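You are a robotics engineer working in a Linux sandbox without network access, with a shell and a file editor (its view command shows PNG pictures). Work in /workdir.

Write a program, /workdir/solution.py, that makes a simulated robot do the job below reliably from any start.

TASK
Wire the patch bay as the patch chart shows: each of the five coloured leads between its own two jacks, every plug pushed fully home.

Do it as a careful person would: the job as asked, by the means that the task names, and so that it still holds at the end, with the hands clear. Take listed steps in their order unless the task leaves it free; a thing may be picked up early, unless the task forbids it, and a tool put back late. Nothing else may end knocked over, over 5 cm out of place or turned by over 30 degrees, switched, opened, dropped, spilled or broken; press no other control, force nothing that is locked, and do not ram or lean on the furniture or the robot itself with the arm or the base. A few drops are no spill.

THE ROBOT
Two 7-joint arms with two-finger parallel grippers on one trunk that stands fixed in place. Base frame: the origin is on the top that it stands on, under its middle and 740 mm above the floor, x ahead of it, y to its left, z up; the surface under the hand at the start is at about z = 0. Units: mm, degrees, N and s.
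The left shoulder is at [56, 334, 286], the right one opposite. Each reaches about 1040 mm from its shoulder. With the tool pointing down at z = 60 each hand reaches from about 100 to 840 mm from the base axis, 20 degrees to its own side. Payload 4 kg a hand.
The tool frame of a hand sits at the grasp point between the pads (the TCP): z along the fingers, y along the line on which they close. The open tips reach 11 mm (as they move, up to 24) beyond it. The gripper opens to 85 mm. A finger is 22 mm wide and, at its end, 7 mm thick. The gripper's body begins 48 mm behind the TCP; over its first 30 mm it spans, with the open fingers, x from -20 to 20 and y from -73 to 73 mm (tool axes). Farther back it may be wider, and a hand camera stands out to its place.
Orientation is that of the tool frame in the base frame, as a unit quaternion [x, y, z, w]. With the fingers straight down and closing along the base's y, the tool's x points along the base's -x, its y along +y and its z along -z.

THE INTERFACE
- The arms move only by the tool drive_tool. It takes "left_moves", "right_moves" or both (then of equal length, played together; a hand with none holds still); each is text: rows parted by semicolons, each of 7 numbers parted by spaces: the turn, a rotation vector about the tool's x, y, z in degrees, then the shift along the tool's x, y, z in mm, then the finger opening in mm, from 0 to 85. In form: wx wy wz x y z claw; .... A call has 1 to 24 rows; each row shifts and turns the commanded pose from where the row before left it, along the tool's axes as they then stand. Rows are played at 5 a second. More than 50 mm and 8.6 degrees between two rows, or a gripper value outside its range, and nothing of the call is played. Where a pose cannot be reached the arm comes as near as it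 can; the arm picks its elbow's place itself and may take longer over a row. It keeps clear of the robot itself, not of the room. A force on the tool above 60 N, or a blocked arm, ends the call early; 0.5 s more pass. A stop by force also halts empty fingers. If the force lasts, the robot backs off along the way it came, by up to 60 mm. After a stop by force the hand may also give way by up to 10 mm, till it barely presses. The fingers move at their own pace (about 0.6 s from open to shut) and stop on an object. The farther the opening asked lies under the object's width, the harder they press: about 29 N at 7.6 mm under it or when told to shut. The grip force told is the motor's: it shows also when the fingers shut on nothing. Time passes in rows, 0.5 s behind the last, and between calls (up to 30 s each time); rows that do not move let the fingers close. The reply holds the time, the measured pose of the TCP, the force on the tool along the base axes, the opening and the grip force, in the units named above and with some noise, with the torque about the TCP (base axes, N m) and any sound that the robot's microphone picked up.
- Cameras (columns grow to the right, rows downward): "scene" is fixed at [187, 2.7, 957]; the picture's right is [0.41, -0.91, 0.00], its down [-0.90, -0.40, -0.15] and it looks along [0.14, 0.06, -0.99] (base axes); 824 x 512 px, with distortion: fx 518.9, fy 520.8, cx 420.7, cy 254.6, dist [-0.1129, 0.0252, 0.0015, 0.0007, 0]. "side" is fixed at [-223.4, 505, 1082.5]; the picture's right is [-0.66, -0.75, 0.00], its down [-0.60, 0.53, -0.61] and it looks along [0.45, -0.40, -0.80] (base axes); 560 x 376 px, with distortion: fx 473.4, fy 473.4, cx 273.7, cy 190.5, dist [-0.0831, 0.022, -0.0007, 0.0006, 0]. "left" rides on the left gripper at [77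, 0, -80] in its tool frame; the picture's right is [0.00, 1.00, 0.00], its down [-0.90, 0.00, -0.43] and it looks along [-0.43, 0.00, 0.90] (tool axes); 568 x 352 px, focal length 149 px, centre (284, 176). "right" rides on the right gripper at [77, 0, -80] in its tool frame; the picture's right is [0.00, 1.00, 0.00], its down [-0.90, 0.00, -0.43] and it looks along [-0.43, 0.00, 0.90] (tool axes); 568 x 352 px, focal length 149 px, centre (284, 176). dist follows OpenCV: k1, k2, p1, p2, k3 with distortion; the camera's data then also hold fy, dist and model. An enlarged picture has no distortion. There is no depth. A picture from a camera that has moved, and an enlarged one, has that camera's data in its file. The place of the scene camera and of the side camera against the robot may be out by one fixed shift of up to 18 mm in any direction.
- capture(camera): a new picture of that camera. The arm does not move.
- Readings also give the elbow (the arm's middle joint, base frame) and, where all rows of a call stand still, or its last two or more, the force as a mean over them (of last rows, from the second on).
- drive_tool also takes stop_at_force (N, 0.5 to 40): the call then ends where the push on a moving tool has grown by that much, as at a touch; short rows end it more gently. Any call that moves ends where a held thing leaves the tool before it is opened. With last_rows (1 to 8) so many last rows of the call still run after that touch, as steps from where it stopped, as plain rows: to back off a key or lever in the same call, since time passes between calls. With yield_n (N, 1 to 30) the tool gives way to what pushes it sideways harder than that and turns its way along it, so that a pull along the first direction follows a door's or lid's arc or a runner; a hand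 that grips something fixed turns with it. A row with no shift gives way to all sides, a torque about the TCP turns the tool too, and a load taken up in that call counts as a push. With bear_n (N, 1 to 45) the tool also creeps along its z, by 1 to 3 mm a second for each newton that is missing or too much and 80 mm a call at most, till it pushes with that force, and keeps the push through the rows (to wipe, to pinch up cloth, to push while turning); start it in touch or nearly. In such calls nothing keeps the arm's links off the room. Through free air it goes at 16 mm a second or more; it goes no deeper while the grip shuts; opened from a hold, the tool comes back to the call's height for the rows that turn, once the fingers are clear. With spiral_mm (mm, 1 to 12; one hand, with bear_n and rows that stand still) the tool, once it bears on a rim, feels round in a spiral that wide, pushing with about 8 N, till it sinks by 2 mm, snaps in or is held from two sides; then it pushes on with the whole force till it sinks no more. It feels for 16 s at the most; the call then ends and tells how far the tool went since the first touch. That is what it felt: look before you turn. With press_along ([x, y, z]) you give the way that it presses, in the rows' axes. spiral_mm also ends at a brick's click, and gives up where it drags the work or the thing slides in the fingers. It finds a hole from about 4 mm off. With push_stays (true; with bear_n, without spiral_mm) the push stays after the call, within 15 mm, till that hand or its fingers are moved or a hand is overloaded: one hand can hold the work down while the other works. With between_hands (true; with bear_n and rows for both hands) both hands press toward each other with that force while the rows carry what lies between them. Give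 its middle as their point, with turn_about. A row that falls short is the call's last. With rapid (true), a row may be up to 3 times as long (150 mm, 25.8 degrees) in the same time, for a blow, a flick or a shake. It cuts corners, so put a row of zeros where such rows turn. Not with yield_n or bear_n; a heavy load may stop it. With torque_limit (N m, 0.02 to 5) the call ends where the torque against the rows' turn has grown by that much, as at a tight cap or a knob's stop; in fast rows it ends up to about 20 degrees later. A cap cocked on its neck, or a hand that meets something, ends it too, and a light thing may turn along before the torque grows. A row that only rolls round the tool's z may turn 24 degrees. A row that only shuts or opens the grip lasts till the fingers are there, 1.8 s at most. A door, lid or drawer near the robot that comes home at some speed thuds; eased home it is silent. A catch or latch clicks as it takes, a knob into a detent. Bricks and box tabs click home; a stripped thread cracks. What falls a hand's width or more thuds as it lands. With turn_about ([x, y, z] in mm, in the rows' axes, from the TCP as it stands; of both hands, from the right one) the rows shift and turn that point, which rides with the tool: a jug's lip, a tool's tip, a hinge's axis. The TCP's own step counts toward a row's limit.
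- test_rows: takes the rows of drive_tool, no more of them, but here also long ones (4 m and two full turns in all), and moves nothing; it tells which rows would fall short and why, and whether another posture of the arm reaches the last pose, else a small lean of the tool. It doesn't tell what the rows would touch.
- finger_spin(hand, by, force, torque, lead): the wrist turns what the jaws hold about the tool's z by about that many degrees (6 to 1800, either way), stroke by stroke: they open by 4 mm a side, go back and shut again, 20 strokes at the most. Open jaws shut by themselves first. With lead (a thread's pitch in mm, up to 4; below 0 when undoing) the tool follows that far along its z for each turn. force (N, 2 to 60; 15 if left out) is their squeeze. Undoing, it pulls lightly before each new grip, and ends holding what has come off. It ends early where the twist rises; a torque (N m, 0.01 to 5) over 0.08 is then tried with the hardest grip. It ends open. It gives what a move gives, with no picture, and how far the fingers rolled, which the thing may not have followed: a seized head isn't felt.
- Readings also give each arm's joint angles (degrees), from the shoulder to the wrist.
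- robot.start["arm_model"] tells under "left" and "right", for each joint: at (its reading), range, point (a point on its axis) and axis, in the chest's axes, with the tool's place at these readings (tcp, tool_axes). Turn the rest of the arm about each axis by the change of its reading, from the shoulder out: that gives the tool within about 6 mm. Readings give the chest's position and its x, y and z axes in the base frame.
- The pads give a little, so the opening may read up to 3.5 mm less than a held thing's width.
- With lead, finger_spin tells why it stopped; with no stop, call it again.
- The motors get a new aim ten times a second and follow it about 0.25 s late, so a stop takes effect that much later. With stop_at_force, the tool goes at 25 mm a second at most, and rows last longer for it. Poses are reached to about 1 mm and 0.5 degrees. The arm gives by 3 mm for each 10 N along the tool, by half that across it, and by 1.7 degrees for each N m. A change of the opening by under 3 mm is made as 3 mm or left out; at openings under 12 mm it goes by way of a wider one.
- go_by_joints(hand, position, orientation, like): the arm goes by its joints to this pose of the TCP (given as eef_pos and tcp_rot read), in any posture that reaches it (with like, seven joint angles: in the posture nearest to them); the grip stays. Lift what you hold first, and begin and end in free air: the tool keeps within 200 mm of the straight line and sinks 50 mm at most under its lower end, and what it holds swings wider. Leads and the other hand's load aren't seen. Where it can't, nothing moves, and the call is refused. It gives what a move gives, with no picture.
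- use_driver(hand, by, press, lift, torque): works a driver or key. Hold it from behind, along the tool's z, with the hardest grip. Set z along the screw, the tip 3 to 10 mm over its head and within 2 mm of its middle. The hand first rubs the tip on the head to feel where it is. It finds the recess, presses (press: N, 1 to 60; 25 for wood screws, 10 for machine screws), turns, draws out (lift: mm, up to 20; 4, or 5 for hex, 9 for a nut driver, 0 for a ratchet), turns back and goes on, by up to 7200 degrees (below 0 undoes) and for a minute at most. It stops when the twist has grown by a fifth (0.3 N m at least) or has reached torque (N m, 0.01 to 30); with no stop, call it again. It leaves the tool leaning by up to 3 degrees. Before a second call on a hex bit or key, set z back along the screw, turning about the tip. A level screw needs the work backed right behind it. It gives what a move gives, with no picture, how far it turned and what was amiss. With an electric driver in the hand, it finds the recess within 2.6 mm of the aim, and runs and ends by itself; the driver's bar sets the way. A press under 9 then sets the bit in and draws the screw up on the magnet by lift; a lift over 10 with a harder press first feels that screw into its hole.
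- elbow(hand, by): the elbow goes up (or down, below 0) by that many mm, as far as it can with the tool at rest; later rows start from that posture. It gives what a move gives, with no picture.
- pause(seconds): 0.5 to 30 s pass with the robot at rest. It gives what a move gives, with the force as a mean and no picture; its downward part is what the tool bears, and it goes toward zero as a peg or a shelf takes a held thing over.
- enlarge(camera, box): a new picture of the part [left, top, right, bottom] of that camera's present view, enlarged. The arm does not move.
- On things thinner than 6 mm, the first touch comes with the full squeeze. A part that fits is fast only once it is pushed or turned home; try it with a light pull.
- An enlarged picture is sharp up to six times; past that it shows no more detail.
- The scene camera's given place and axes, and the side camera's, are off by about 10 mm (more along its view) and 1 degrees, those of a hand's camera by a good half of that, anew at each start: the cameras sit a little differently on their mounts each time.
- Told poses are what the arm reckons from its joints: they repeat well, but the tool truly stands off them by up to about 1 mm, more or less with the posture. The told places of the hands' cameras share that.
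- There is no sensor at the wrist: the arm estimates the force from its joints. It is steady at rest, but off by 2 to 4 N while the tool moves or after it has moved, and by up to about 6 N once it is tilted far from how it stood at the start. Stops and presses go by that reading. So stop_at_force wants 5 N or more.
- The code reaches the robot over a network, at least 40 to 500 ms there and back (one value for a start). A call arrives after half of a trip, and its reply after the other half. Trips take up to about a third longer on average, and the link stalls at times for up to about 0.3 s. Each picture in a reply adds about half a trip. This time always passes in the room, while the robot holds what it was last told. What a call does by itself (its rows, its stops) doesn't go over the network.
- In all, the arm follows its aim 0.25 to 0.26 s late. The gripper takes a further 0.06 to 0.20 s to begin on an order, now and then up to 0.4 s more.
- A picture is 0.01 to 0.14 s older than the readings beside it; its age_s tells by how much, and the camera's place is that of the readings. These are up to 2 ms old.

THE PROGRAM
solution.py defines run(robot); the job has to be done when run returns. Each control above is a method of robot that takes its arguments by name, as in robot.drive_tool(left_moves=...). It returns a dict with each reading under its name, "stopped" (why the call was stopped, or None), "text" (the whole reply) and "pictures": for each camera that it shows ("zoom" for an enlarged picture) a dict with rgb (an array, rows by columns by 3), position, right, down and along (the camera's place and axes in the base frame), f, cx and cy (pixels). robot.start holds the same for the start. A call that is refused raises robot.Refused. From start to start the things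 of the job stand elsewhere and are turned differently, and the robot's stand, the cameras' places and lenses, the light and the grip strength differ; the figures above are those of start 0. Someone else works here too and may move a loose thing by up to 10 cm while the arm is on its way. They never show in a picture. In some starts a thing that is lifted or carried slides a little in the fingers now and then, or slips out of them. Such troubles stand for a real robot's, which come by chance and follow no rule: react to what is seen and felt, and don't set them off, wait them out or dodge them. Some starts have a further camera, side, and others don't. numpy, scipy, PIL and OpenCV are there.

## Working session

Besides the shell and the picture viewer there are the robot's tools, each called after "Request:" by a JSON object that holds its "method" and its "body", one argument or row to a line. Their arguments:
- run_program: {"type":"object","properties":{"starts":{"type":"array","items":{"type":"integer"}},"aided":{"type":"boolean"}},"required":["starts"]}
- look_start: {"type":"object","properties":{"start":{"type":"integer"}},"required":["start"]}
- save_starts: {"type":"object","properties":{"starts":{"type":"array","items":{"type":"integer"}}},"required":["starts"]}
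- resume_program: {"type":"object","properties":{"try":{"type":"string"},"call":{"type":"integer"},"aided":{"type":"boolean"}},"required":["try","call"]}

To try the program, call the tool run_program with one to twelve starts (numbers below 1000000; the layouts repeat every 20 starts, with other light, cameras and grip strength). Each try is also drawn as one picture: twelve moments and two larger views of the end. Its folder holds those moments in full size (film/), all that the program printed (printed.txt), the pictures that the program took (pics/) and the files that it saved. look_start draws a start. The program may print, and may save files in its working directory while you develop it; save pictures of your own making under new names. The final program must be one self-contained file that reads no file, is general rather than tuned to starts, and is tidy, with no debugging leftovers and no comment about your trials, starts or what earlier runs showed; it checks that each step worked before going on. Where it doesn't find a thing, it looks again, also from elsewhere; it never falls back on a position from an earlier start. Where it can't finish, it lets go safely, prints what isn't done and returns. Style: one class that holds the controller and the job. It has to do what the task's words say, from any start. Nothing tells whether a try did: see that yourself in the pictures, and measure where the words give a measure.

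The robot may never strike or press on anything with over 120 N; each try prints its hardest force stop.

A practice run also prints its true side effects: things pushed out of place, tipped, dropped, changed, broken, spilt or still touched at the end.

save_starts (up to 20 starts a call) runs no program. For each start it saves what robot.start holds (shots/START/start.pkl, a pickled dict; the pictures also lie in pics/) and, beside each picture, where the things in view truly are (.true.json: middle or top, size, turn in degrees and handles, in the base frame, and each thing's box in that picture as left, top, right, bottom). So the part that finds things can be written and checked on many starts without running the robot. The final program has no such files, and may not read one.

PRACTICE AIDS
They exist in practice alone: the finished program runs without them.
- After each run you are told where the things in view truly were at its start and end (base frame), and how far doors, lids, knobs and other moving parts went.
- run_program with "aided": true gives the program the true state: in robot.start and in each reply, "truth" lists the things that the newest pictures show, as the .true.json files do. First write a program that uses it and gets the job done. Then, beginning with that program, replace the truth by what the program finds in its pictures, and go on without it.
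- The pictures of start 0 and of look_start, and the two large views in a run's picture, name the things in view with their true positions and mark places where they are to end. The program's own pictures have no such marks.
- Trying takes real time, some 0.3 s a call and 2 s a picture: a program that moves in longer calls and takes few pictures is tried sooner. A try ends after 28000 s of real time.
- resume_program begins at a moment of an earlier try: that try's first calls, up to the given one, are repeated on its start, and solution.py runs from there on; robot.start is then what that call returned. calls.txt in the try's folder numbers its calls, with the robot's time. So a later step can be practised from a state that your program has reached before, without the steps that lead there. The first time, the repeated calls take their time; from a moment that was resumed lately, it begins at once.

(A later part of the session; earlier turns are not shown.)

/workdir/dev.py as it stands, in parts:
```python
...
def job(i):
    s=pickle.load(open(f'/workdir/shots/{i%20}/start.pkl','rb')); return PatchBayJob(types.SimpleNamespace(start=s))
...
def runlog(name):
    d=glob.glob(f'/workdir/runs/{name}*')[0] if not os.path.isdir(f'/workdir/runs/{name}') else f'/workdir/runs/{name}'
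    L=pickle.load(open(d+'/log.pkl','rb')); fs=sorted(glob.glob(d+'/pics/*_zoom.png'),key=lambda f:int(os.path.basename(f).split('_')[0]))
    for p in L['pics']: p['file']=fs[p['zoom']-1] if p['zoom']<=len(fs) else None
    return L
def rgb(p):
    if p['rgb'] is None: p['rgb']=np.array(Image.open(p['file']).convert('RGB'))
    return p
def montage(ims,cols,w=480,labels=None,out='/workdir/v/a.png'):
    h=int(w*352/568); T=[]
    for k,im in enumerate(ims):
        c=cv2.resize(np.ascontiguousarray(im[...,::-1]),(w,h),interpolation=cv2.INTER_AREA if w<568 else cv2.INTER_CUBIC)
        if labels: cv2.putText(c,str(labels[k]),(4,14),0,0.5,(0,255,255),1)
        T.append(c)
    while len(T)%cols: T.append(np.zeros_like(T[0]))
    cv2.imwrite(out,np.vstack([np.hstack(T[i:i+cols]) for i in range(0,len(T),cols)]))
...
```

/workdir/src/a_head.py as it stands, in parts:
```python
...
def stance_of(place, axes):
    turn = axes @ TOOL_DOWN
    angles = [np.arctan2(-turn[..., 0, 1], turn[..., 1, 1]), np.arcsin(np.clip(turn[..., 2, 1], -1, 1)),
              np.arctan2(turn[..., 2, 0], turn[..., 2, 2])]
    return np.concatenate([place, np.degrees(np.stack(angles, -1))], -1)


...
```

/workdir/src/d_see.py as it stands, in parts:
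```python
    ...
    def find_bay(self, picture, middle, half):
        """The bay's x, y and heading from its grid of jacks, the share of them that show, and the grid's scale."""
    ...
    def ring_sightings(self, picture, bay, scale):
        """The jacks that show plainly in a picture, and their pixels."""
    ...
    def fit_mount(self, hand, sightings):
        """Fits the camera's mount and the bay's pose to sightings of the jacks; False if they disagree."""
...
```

Request:
{"method": "resume_program", "body": {
  "try": "036_start44",
  "call": 299,
  "aided": true
}}

```text
start 44: the program ran to its end; ended at 792 s after 59 calls; force stops 0; side effects: pb red lead a is still touched; picture: runs/038_start44/film.png
truly, at the start (base frame, mm): red patch lead middle [295.0, 377.0, 2.0]; red plug middle [177.0, 345.0, 7.0], turned -64.0 degrees; red plug middle [194.0, 309.0, 7.0], turned -64.0 degrees; yellow patch lead middle [356.0, -155.0, 3.0]; yellow plug middle [235.0, -141.0, 7.0], turned -87.0 degrees; yellow plug middle [237.0, -181.0, 7.0], turned -87.0 degrees; blue patch lead middle [398.0, -231.0, 3.0]; blue plug middle [277.0, -216.0, 7.0], turned -88.0 degrees; blue plug middle [279.0, -256.0, 7.0], turned -88.0 degrees; green patch lead middle [372.0, 120.0, 3.0]; green plug middle [394.0, -1.0, 7.0], turned 25.0 degrees; green plug middle [430.0, 16.0, 7.0], turned 25.0 degrees; white patch lead middle [434.0, 251.0, 3.0]; white plug middle [333.0, 267.0, 7.0], turned -75.0 degrees; white plug middle [343.0, 228.0, 7.0], turned -75.0 degrees; patch chart middle [572.0, 73.0, 133.0], turned -90.0 degrees
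truly, at the end (base frame, mm): red patch lead middle [319.0, 91.0, 191.0]; red plug middle [340.0, 1.0, 234.0], turned -22.0 degrees; red plug middle [299.0, 194.0, 60.0], turned -54.0 degrees; yellow patch lead middle [356.0, -155.0, 3.0]; yellow plug middle [235.0, -141.0, 7.0], turned -87.0 degrees; yellow plug middle [237.0, -181.0, 7.0], turned -87.0 degrees; blue patch lead middle [231.0, 101.0, 120.0]; blue plug middle [254.0, 152.0, 60.0], turned 92.0 degrees; blue plug middle [304.0, 117.0, 60.0], turned -164.0 degrees; green patch lead middle [303.0, 154.0, 127.0]; green plug middle [257.0, 113.0, 60.0], turned 165.0 degrees; green plug middle [307.0, 78.0, 60.0], turned 34.0 degrees; white patch lead middle [236.0, 76.0, 116.0]; white plug middle [265.0, -4.0, 60.0], turned -89.0 degrees; white plug middle [302.0, 155.0, 60.0], turned 168.0 degrees; patch bay middle [282.0, 95.0, 27.0], turned -86.0 degrees
[292.6 157.2  79.6  66.    0.5 -52.5] [344.4  -9.6 259.4 -69.6   0.1 -35. ]
start [('l', array([293., 157.,  80.]), 22.7, [-2.4, 0.3, -1.4]), ('r', array([344., -10., 259.]), 14.0, [-0.1, -0.5, -0.1])] None [[248.0, 50.0, 27.0]]
1 [('l', array([300., 173.,  90.]), 22.7, [-1.5, -3.0, -1.3]), ('r', array([344., -10., 259.]), 14.0, [-0.1, -0.4, -0.1])] None [[248.0, 50.0, 27.0]]
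2 [('l', array([305., 187., 109.]), 22.7, [-3.7, -6.7, -2.3]), ('r', array([344., -10., 259.]), 14.0, [-0.1, -0.5, -0.1])] None [[248.0, 50.0, 27.0]]
3 [('l', array([310., 199., 124.]), 22.7, [-7.5, -13.6, -2.7]), ('r', array([344., -10., 259.]), 14.0, [0.0, -0.5, -0.1])] None [[248.0, 50.0, 27.0]]
4 [('l', array([324., 223., 138.]), 22.7, [-4.2, -7.2, -4.3]), ('r', array([344., -10., 259.]), 14.0, [0.0, -0.4, -0.1])] None [[267.0, 72.0, 27.0]]
5 [('l', array([326., 232., 154.]), 22.7, [-5.8, -11.9, -5.2]), ('r', array([344., -10., 259.]), 14.0, [-0.1, -0.4, -0.1])] None [[270.0, 79.0, 27.0]]
6 [('l', array([339., 256., 169.]), 22.7, [-1.1, -1.5, -3.5]), ('r', array([344., -10., 259.]), 14.0, [-0.1, -0.4, -0.2])] None [[282.0, 95.0, 27.0]]
7 [('l', array([341., 266., 183.]), 22.7, [-2.1, -1.2, -4.3]), ('r', array([344., -10., 259.]), 14.0, [-0.1, -0.4, -0.1])] None [[282.0, 95.0, 27.0]]
8 [('l', array([342., 265., 202.]), 22.7, [-2.2, 0.3, -2.8]), ('r', array([344., -10., 259.]), 14.0, [-0.1, -0.4, -0.1])] None [[282.0, 95.0, 27.0]]
9 [('l', array([342., 266., 221.]), 22.7, [-2.1, -1.6, -3.2]), ('r', array([344., -10., 259.]), 14.0, [-0.1, -0.4, -0.1])] None [[282.0, 95.0, 27.0]]
10 [('l', array([342., 266., 241.]), 22.7, [-1.1, -0.7, -3.0]), ('r', array([344., -10., 259.]), 14.0, [-0.1, -0.3, -0.1])] None [[282.0, 95.0, 27.0]]
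11 [('l', array([341., 265., 259.]), 22.7, [-2.3, -1.1, -3.1]), ('r', array([344., -10., 259.]), 14.0, [0.0, -0.4, -0.1])] None [[282.0, 95.0, 27.0]]
[358 t791 r91] END seated 7 places 0
```

```bash
cd /workdir; ls runs/038_start44/pics | grep png | head -20; python - <<'EOF'
from dev import *
fs=sorted(glob.glob('runs/038_start44/pics/*_zoom.png'),key=lambda f:int(os.path.basename(f).split('_')[0]))
ims=[np.array(Image.open(f).convert('RGB')) for f in fs]
montage([ims[k] for k in (0,2,4,6,8,10,1,3,5,7,9,11)],3,520)
EOF
```

```text
345_scene.png
346_right.png
347_zoom.png
348_zoom.png
350_scene.png
351_right.png
352_zoom.png
353_zoom.png
355_scene.png
356_right.png
357_zoom.png
358_zoom.png
360_scene.png
361_right.png
362_zoom.png
363_zoom.png
365_scene.png
366_right.png
367_zoom.png
368_zoom.png
```

View /workdir/v/a.png

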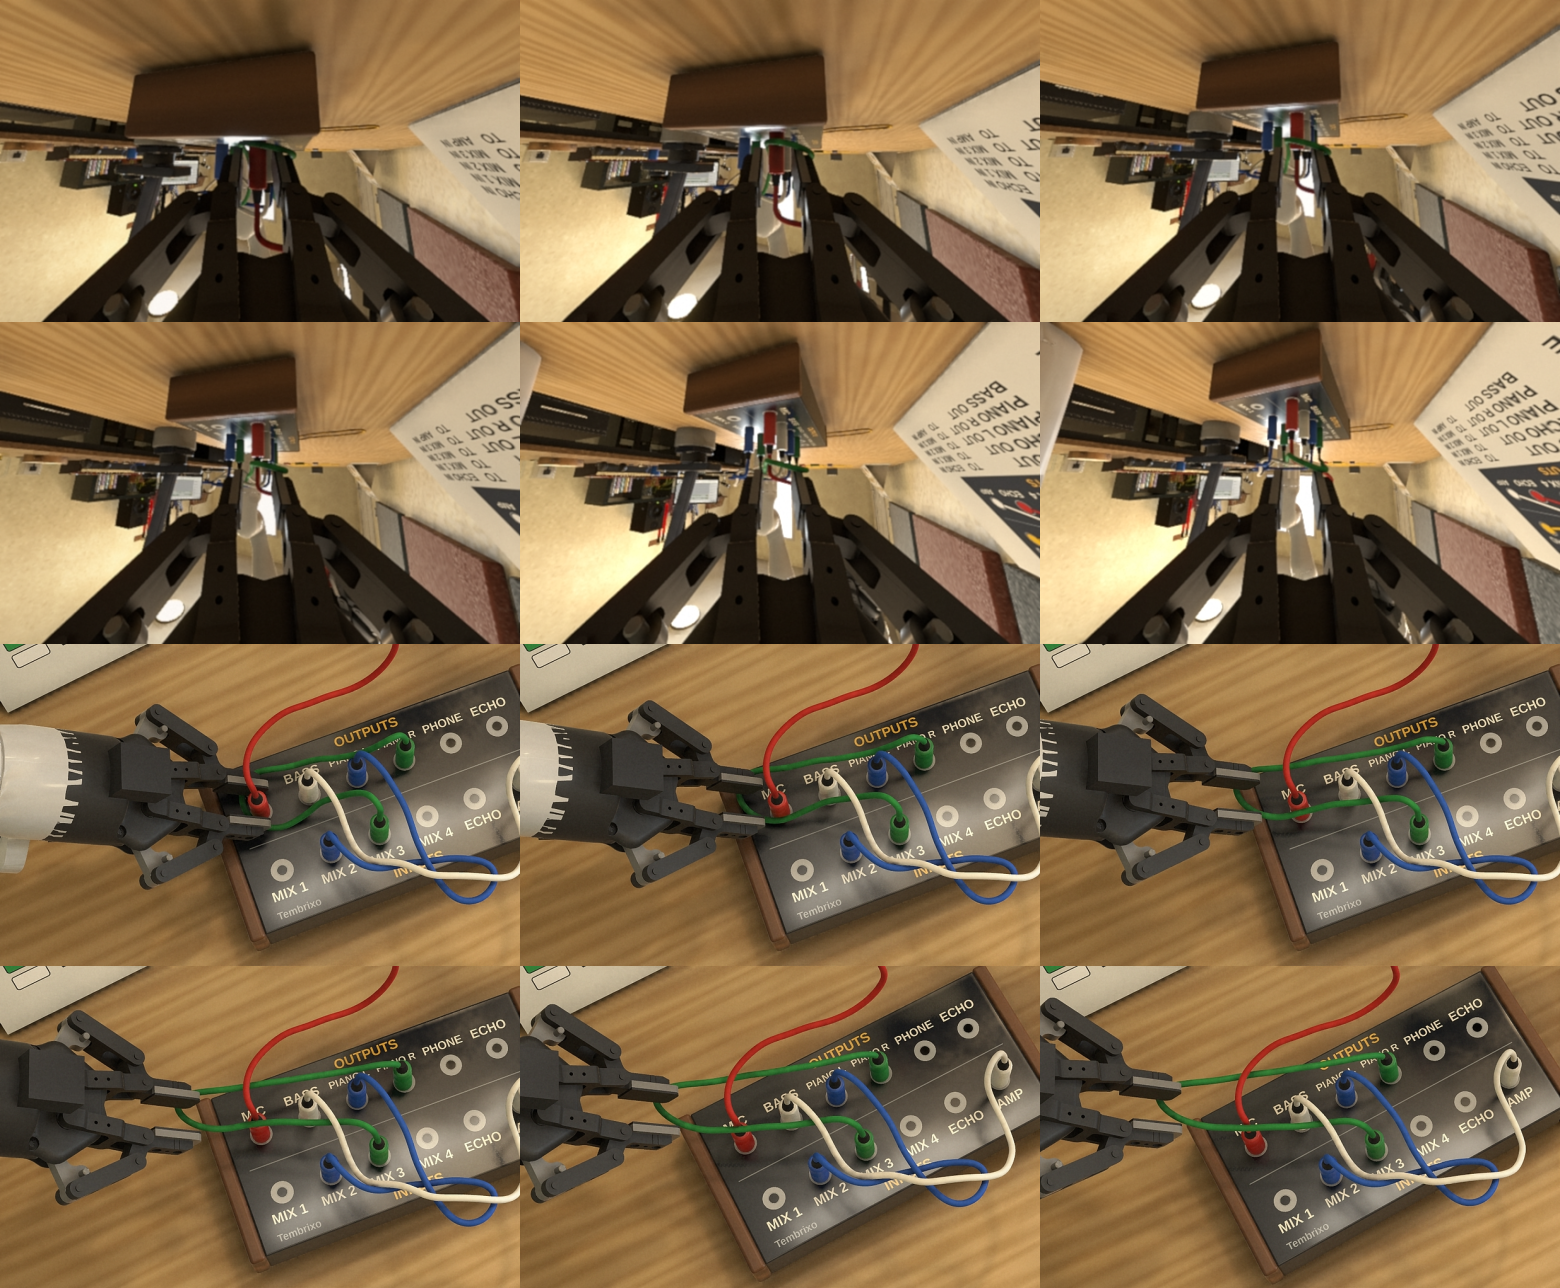

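```bash
cd /workdir; export OMP_NUM_THREADS=1 OPENBLAS_NUM_THREADS=1; grep -h calib runs/03[56]_*/printed.txt | awk '{print $5,$8}' | tr '\n' ';'; cat > t_cal.py <<'EOF'
from dev import *
name,hand=sys.argv[1:3]
L=runlog(name); J=job(1)
P=[rgb(p) for p in L['pics'] if p['hand']==hand and p['cast'] is None]
S=[]
for p in P:
    bay,share,scale=J.find_bay(p,p['bay'][:2],(130,130))
    m,px=J.ring_sightings(p,bay,scale)
    T=[t for t in p['truth'] or [] if 'bay' in t['name']]
    print(p['call'],bay,round(share,2),scale,len(m),[(t['centre'],t.get('turn')) for t in T], stance_of(*p['tool']).round())
    if share>0.6 and len(m)>=6: S.append((p,m,px)); J.bay=bay
b=J.bay.copy()
print(J.fit_mount(hand,S[-6:]),np.array(J.last_quality),J.mounts.get(hand),J.bay)
for k in range(len(S)):
    J.bay=b.copy(); J.mounts={}; print('without',k,J.fit_mount(hand,S[:k]+S[k+1:]),np.array(J.last_quality),J.mounts.get(hand),J.bay)
montage([p['rgb'] for p in P],3,500,[p['call'] for p in P])
EOF
python t_cal.py 036_start47 right
```

```text
left 0.51;right 0.15;left 0.26;right 0.42;left 0.3;right 0.49;left 0.39;right 0.54;left 0.47;right 0.59;left 0.52;right 0.23;left 0.25;right 0.16;left 0.27;right 0.67;left 0.2;right 0.4;left 0.32;right 0.34;left 0.23;right 0.19;left 0.28;right 0.27;left 0.16;right 0.16;left 0.61;right 0.19;left 0.2;right 0.18;left 0.22;right 0.32;17 [ 386.94  236.72 -140.  ] 0.99 1.0 12 [([386.0, 231.0, 27.0], None)] [414. 158. 262. 112.   0.  -0.]
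19 [ 409.44  251.72 -140.  ] 0.83 1.0 10 [([386.0, 231.0, 27.0], None)] [ 360.  210.  218. -135.   -0.  -40.]
22 [ 388.44  230.72 -140.  ] 0.93 1.0 11 [([386.0, 231.0, 27.0], None)] [277. 198. 225.  22.   0.  20.]
24 [ 392.94  223.22 -140.  ] 0.97 1.0 12 [([386.0, 231.0, 27.0], None)] [415. 204. 218. -45.   0. -40.]
26 [ 388.44  229.22 -140.  ] 0.91 1.0 10 [([386.0, 231.0, 27.0], None)] [323. 253. 261. -23.  -1.   0.]
30 [ 380.94  235.22 -140.  ] 0.94 1.0 11 [([386.0, 231.0, 27.0], None)] [381. 232. 222. 157.   0. -30.]
32 [ 386.94  232.22 -140.  ] 0.98 1.0 12 [] [381.  52. 180.  90.  -0.  35.]
True [0.56 0.16 0.67 0.43 0.29 0.14] [-2.93  3.67  8.8   0.78  0.07  0.76] [ 386.79  231.36 -140.84]
without 0 True [0.56 0.16 0.67 0.43 0.29 0.14] [-2.93  3.67  8.8   0.78  0.07  0.76] [ 386.79  231.36 -140.84]
without 1 False [1.12 0.21 0.47 0.74 0.99 0.32] None [ 386.94  232.22 -140.  ]
without 2 False [1.37 0.57 0.84 0.58 0.66 0.33] None [ 386.94  232.22 -140.  ]
without 3 False [1.25 4.46 1.32 1.32 9.   1.58] None [ 386.94  232.22 -140.  ]
without 4 False [1.32 0.78 0.38 0.43 0.53 0.43] None [ 386.94  232.22 -140.  ]
without 5 False [1.17 4.19 1.05 9.   1.27 1.57] None [ 386.94  232.22 -140.  ]
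without 6 False [0.86 0.54 0.23 1.05 0.54 0.77] None [ 386.94  232.22 -140.  ]
```

View /workdir/v/a.png

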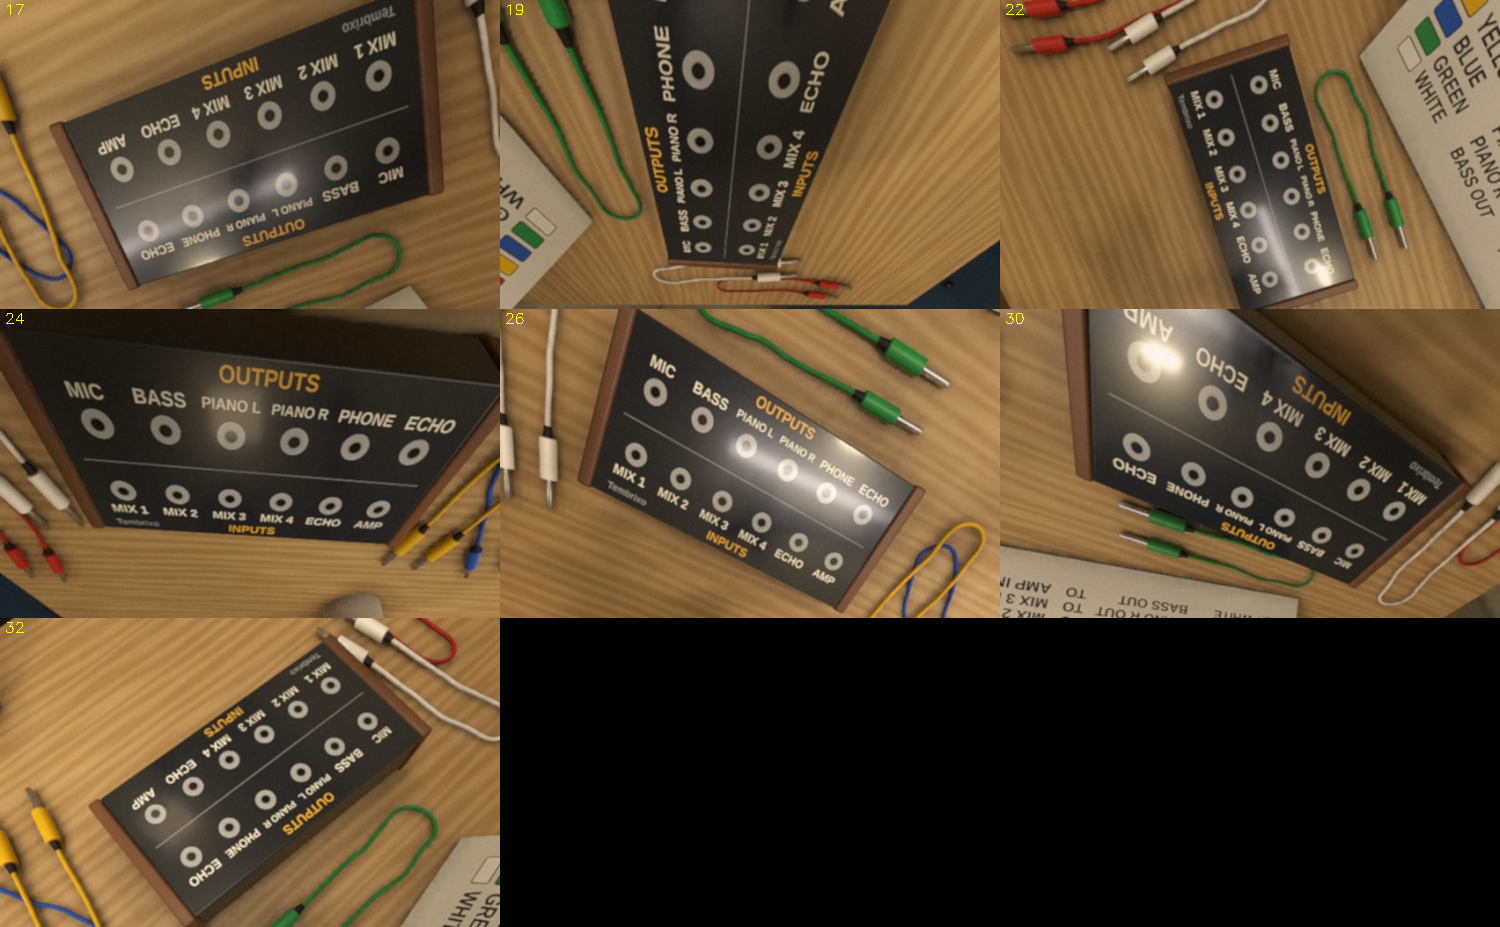

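```bash
cd /workdir; ls; wc -l src/*.py; cat build.sh; cat src/a_head.py
```

```text
base.py
bays.pkl
build.sh
ch.py
charts.pkl
col.py
det.pkl
dev.py
ed.py
exp1.py
exp2.py
exp3.py
exp4.py
exp5.py
feas.py
kin.py
lg.sh
mont.py
off1.py
pairs.pkl
pics
runs
shots
shp.py
solution.py
src
src_bak_1950
src_onehand
start0
t_c2.py
t_cal.py
t_cal2.py
t_cal3.py
t_col.py
t_d1.py
t_d2.py
t_dbg.py
t_det.py
t_det2.py
t_f.py
t_f2.py
t_f3.py
t_f4.py
t_f5.py
t_f6.py
t_find.py
t_free.py
t_ft.py
t_h3.py
t_h4.py
t_hang.py
t_hold.py
t_hold2.py
t_insp.py
t_jack.py
t_lay.py
t_loop.py
t_pair.py
t_plan.py
t_set.py
t_shape.py
t_stuck.py
t_sw.py
t_v2.py
t_v3.py
t_view.py
t_wall.py
t_wall2.py
t_wall3.py
tile.py
tr.py
v
vis1.py
x1.py
x2.py
x3.py
x4.py
x5.py
x6.py
x7.py
   316 src/a_head.py
   270 src/b_arm.py
    93 src/c_move.py
   278 src/d_see.py
   317 src/e_plugs.py
   247 src/f_plan.py
   473 src/g_job.py
   145 src/z_dev.py
    27 src/z_test1.py
  2166 total
#!/bin/sh
cat src/[a-y]_*.py src/z_dev.py $1 > solution.py && python -c "import solution"
"""Wire a patch bay as its chart shows.

One hand lifts a lead by a plug and the other catches that plug's twin as it
hangs. Both hold them at a slant, stand them upright and push them into their
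jacks in turn. The hand cameras find the bay, the chart and the plugs, and every
move is tried on a model of the arms and the desk before it is made.

Lengths are in mm. A "stance" is a pose of the tool as six numbers: x, y, z,
heading (the side that the camera is on), lean (about that heading) and slant
(of the fingers toward that heading), the angles in degrees.
"""
from itertools import islice, permutations, product

import cv2
import numpy as np
from scipy.optimize import least_squares, linear_sum_assignment
from scipy.spatial.transform import Rotation

HANDS = ("left", "right")
OWN_SIDE = {"left": 70.0, "right": -70.0}       # the heading in which each arm works most freely
UP = np.array([0.0, 0.0, 1.0])
TOOL_DOWN = np.diag([1.0, -1.0, -1.0])
CAMERA_AT = np.array([77.0, 0.0, -80.0])

# The bay, in its own frame: origin in the middle of its top, y toward the outputs.
BAY_HALF = np.array([137.0, 67.0])
BAY_TOP = 53.0
MAP_STEP = 0.5
JACKS = np.array([[39.0 * (col - 2.5), 24.0 * row, 0.0] for row in (1, -1) for col in range(6)])

# The chart, in its own frame: origin in the middle of its front foot, y toward its back.
CHART_LEAN = np.radians(26.5)
CHART_HALF_WIDTH, CHART_TOP = 210.0, 265.0
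WALL_BEHIND, WALL_ASKEW = 163.0, 0.12       # the least room to the wall, and how much of it a mm sideways may cost
CHART_PANEL_AT, CHART_PANEL_HALF = 197.0, np.array([127.0, 68.0])
CHART_DOTS = JACKS[:, :2] * 1.025

# A plug, along its axis from the middle of its barrel.
BARREL_RADIUS, PIN_RADIUS = 7.0, 3.175
BOOT_END, BOOT_MIDDLE, BARREL_HALF, PIN_TIP = -28.0, -22.5, 18.0, 48.0
PIN_LENGTH = PIN_TIP - BARREL_HALF
HANG = np.array([64.0, 0.0, 293.0])         # from a hanging plug to the tool that holds its twin upright
HANG_PER_TILT = np.array([-0.2, 0.0, 0.62])  # what each degree of that twin's tilt adds to it


def plug_outline():
    """Points of a plug's outline: along its axis, across, off toward its rim, weight and slope of each.

    Rows of the first kind lie on its sides, the others on the far half or the near half of a rim.
    """
    profile = [*((t, BARREL_RADIUS, 1.0, 0.0) for t in np.linspace(-16, 16, 9)),
               *((t, PIN_RADIUS, 0.8, 0.0) for t in (21, 25, 29, 33, 37, 41, 43, 45)),
               *((t, 3.3 + 0.16 * (t + 26), 0.5, 0.16) for t in (-26, -23.5, -21)),
               (46.7, 2.75, 1.5, -0.9), (47.4, 2.1, 1.5, -1.1)]
    sides = [(t, s * r, 0.0, weight, s * slope) for s in (-1, 1) for t, r, weight, slope in profile]
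    outer, near = ([(t, s * u, np.sqrt(r * r - u * u), weight, 0.0) for s in (-1, 1) for t, r, u, weight in rims] for rims in (
        ((18, 7, 4.3, 1), (18, 7, 5.6, 1), (-18, 6.6, 5.4, 1), (48, 1.5, 0.3, 1.5), (48, 1.5, 0.9, 1.5)),
        ((18, 7, 0.8, 1), (18, 7, 2.3, 1), (-18, 4.6, 0.8, 1), (-18, 4.6, 2.6, 1), (-28, 3, 0.5, 1.5), (-28, 3, 1.5, 1.5))))
    return np.array(sides + outer + near), np.repeat([0, 1, 2], [len(sides), len(outer), len(near)])


OUTLINE, OUTLINE_KIND = plug_outline()

# Colours as log(R/G) and log(B/G), counted from those of the bay's grey top.
HUES = {"green": (-0.66, -0.52), "blue": (-0.38, 0.58), "white": (0.01, -0.04),
        "red": (0.95, -0.1), "yellow": (0.2, -1.1)}

PAD_HALF, PAD_END = 11.0, 23.5
AHEAD = 5.0         # how far the middle of a held barrel is ahead of the pads' contact
GAP = 23.0          # finger opening round a plug
WIDE_GAP = 40.0     # finger opening round a hanging plug
SAFE_Z = 260.0      # tool height for travel, over the cords of the finished leads
WAIT_AWAY = 150.0   # how far from the jack of its twin a held plug waits its turn
TETHER = 300.0      # how far a hand that holds a plug may be from that plug's twin
HOVER = 82.0        # a held pin's height over the bay while it is lined up

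# Angles between the fingers and a plug, each with a cost; from 90 on it has to be caught anew for its jack.
GRASP_ANGLES = ((45.0, 0.0), (55.0, 0.4), (35.0, 0.8), (66.0, 1.5), (90.0, 5.0), (110.0, 5.5), (135.0, 6.0))
CATCH_ANGLES, CATCH_DEPTH = ((45.0, 0.0), (35.0, 0.6), (55.0, 0.8)), 9.0
# Ways to hold a lead up: the turn from the heading in which the hand goes on, the slant and a cost.
HANGERS = ((0, -45.0, 0.0), (0, -10.0, 0.4), (-40, -45.0, 0.7), (40, -45.0, 0.7), (-80, -45.0, 1.5), (80, -45.0, 1.5))
# The ways to tug at a cord under the bay: the turn from straight out, and the rise.
TUGS = ((0, 60.0), (35, 60.0), (20, 85.0), (55, 65.0), (0, 75.0))
# The tries at a jack: where the pin feels for its mouth, toward the camera and sideways, and from
# which side, counted from the bay's nearer edge, it first sweeps cords away.
TRIES = (([(0, 0), (-3, 0), (3, 0)], None), ([(0, 0), (-5.5, 0), (0, 3), (0, -3), (5.5, 0)], 0),
         ([(0, 0), (-3, 0), (3, 0)], 60), ([(0, 0), (-3, 2.5), (-3, -2.5), (3, 2.5), (3, -2.5)], -60),
         ([(0, 0), (-3, 0), (3, 0)], 180))


def mirrored(balls, axis):
    balls = np.array(balls, float)
    other = balls.copy()
    other[:, axis] *= -1
    return np.vstack([balls, other])


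# The hand as balls (x, y, z, radius) in the tool frame, the fingers' ends first.
HAND_BALLS = np.vstack([
    mirrored(mirrored([[6.5, 14.5, 19, 4.5], [6, 15.5, 9, 6], [6, 16.5, -3, 7], [6, 17.5, -14, 7]], 0), 1),
    mirrored(mirrored([[6, 30.5, -24, 9], [11, 18, -26, 10], [6, 43, -42, 11], [6, 55, -64, 13],
                       [10, 16, -48, 12], [6, 40, -76, 13]], 0), 1),
    mirrored([[-43, 8, -86, 16], [-43, 8, -112, 16], [60, 28, -135, 29]], 1),
    [[79, 0, -94, 26], [52, 0, -112, 18], [55, 0, -150, 30], [0, 0, -105, 43], [0, 0, -140, 45],
     [0, 0, -180, 45], [0, 0, -220, 48], [0, 0, -265, 56], [0, 0, -310, 58]]])
FINGER_BALLS = 16
WRIST_OVERBENT = np.radians(-20.0)      # from beyond this the wrist can't swing back with the hand pointing down
ARM_RADII = np.array([60.0, 78.0, 62.0, 54.0, 60.0])    # upper arm, elbow, forearm twice and wrist


def other_than(hand):
    return HANDS[hand == "left"]


def unit(v):
    return v / np.linalg.norm(v, axis=-1, keepdims=True)


def level(heading):
    """The level unit vector of a heading."""
    angle = np.radians(heading)
    return np.stack([np.cos(angle), np.sin(angle), np.zeros_like(angle)], -1)


def heading_of(v):
    return np.degrees(np.arctan2(v[..., 1], v[..., 0]))


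def wrap(angle):
    return (angle + 180.0) % 360.0 - 180.0


def turned(heading):
    """The axes, as columns, of a level frame with this heading."""
    x = level(np.asarray(heading, float))
    return np.stack([x, np.cross(UP, x), np.broadcast_to(UP, x.shape)], -1)


def axes_of(stance):
    angles = np.asarray(stance, float)[..., 3:] * [1, 1, -1]
    matrix = Rotation.from_euler("ZXY", angles.reshape(-1, 3), degrees=True).as_matrix()
    return matrix.reshape(angles.shape + (3,)) @ TOOL_DOWN


def stance_of(place, axes):
    turn = axes @ TOOL_DOWN
    angles = [np.arctan2(-turn[..., 0, 1], turn[..., 1, 1]), np.arcsin(np.clip(turn[..., 2, 1], -1, 1)),
              np.arctan2(turn[..., 2, 0], turn[..., 2, 2])]
    return np.concatenate([place, np.degrees(np.stack(angles, -1))], -1)


def stance_with(point, place, heading, slant, lean=0.0):
    """The stance that puts a point of the tool frame at a place."""
    stance = np.r_[0.0, 0.0, 0.0, heading, lean, slant]
    stance[:3] = place - axes_of(stance) @ point
    return stance


def shifted(stance, shift):
    return stance + np.r_[shift, 0.0, 0.0, 0.0]


def raised(stance, height):
    return shifted(stance, UP * max(height - stance[2], 0.0))


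def backed(stance, far):
    """A stance drawn back as nearly upward as the plane of the pads allows."""
    closing = axes_of(stance)[:, 1]
    return shifted(stance, far * unit(UP - closing[2] * closing))


def drawn_back(stance, far):
    """A stance drawn back along the fingers."""
    return shifted(stance, -far * axes_of(stance)[:, 2])


def side_steps(stance, sweep):
    """Two stances for a pair of pictures, to the left and right of one."""
    return [shifted(stance, axes_of(stance)[:, 1] * sweep * side) for side in (-0.5, 0.5)]


def in_rows(stances, step=45.0, turn=7.5):
    """Cuts the straight ways between stances into steps that fit a row each."""
    rows = [stances[0]]
    for a, b in zip(stances, stances[1:]):
        count = max(np.linalg.norm(b[:3] - a[:3]) / step, np.linalg.norm(b[3:] - a[3:]) / turn)
        if count > 1e-6:
            rows.extend(np.linspace(a, b, int(np.ceil(count)) + 1)[1:])
    return np.array(rows)


def to_segment(points, a, b):
    along = np.clip((points - a) @ (b - a) / ((b - a) @ (b - a)), 0.0, 1.0)
    return np.linalg.norm(points - a - along[..., None] * (b - a), axis=-1)


def project(picture, points):
    ray = points - picture["position"]
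    depth = np.maximum(ray @ picture["along"], 1.0)
    x, y = ray @ picture["right"] / depth, ray @ picture["down"] / depth
    if "dist" in picture:
        r2 = np.minimum(x * x + y * y, 1.5)
        gain = 1 + picture["dist"][0] * r2 + picture["dist"][1] * r2 * r2
        x, y = x * gain, y * gain
    return np.stack([picture["cx"] + picture["f"] * x,
                     picture["cy"] + picture.get("fy", picture["f"]) * y], -1)


def ray_of(picture, pixel):
    x, y = (np.asarray(pixel) - [picture["cx"], picture["cy"]]).T / picture["f"]
    return unit(picture["along"] + np.multiply.outer(x, picture["right"]) + np.multiply.outer(y, picture["down"]))


def sample(picture, image, points, how=cv2.INTER_LINEAR):
    """An image's values where the points lie in it; 0 outside it."""
    pixels = project(picture, points).astype(np.float32)
    values = cv2.remap(image, pixels.reshape(-1, *pixels.shape[-2:]), None, how)
    return values.reshape(points.shape[:-1] + image.shape[2:])


def grid(half, step):
    """Points of the plane z = 0 round its origin, as rows by columns by 3."""
    x, y = np.meshgrid(*(np.arange(-round(h / step), round(h / step) + 1) * step for h in half))
    return np.stack([x, y, np.zeros_like(x)], -1)


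def log_grey(picture):
    return np.log(picture["rgb"].astype(np.float32).mean(2) + 8)


def log_hue(rgb, cast=(0.0, 0.0)):
    """log(R/G) and log(B/G) less a camera's cast, and the log of the brightest channel."""
    log = np.log(rgb.astype(np.float32) + 8)
    return log[..., 0] - log[..., 1] - cast[0], log[..., 2] - log[..., 1] - cast[1], log.max(-1)


def hold_way(hold):
    """The way that the pin points in the tool frame.

    A hold is the barrel's place there, the pin's angle from the fingers and its skew toward one pad.
    """
    angle, skew = np.radians(hold[..., 3]), np.radians(hold[..., 4])
    return np.stack([np.sin(angle) * np.cos(skew), np.sin(skew), np.cos(angle) * np.cos(skew)], -1)


def held_point(hold, along=0.0):
    """A point of a held plug's axis in the tool frame."""
    return hold[..., :3] + along * hold_way(hold)


def hold_for(angle, depth=6.0):
    """The hold with the plug at this angle and its axis this deep in the pads."""
    way = hold_way(np.array([0.0, 0.0, 0.0, angle, 0.0]))
    down = np.array([-way[2], 0.0, way[0]])
    line = (abs(down[0]) * PAD_HALF + down[2] * PAD_END - depth) * down + np.outer(np.arange(-40, 40, 0.1), way)
    on_pad = line[(np.abs(line[:, 0]) <= PAD_HALF) & (line[:, 2] <= PAD_END)]
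    return np.r_[on_pad.mean(0) + AHEAD * way, angle, 0.0]


def firm(hold):
    """Whether a hold has the pin pointing well ahead and enough of the barrel between the pads to push it."""
    barrel = held_point(hold, np.arange(-BARREL_HALF, BARREL_HALF)[:, None])
    between = (np.abs(barrel[:, 0]) <= PAD_HALF) & (barrel[:, 2] <= PAD_END)
    lowest = np.max(np.array([[PAD_HALF, 0, PAD_END], [-PAD_HALF, 0, PAD_END]]) @ hold_way(hold))
    return 20 < hold[3] < 76 and between.sum() >= 4 and held_point(hold, BARREL_HALF) @ hold_way(hold) > lowest + 4


def fine_detail(grey, blur):
    """What is left of a top view without its shading and glare; 0 where it shows nothing."""
    seen = cv2.erode((grey > 0).astype(np.float32), np.ones((5, 5)))
    smooth = cv2.GaussianBlur(grey * seen, (0, 0), blur) / (cv2.GaussianBlur(seen, (0, 0), blur) + 1e-6)
    return np.tanh((grey - smooth) / 0.25) * seen


def pin_way(plugs):
    """The way that the pin points, for plugs given as x, y, z, heading and rise."""
    rise = np.radians(plugs[..., 4:5])
    return level(plugs[..., 3]) * np.cos(rise) + UP * np.sin(rise)


def plug_points(plugs, along):
    """Points of the plugs' axes, this far from the middle of the barrel toward the pin."""
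    return plugs[..., None, :3] + pin_way(plugs)[..., None, :] * np.array(along, float)[:, None]


def ramp(x, low, high):
    return np.clip((x - low) / (high - low), 0.0, 1.0)


class PatchBayJob:
    """The controller and the job."""

    def __init__(self, robot):
        self.robot = robot
        self.readings = robot.start
        self.random = np.random.default_rng(0)
        chest, axes = np.array(robot.start["chest position"]), np.array(robot.start["chest axes"])
        self.models = {hand: self.arm_model(robot.start["arm_model"][hand], chest, axes) for hand in HANDS}
        self.openings = dict.fromkeys(HANDS, 85.0)
        self.parked = set()
        self.heard = set()      # "snap" and "pop": a plug went home, or left it
        self.active = None      # the hand at work
        self.casts = {}         # hand: its camera's colour cast
        self.print_map = None   # the fine detail of the bay's top
        self.mounts = {}        # hand: how its camera truly sits against its told place
        self.bay = None         # x, y, heading
        self.chart = None       # x, y, heading
        self.wiring = {}        # colour: its two jacks
        self.seated = {}        # jack: colour
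        self.proud = {}         # jack: how far the plug in it is from home
        self.desk = []          # points known to lie on the desk
        self.anchor = None      # where the twin of the active hand's plug is held or seated
        self.setbacks = []      # stances in which a grasp or an insertion failed
        self.loose = {colour: [] for colour in HUES}         # colour: its loose plugs as last seen
```

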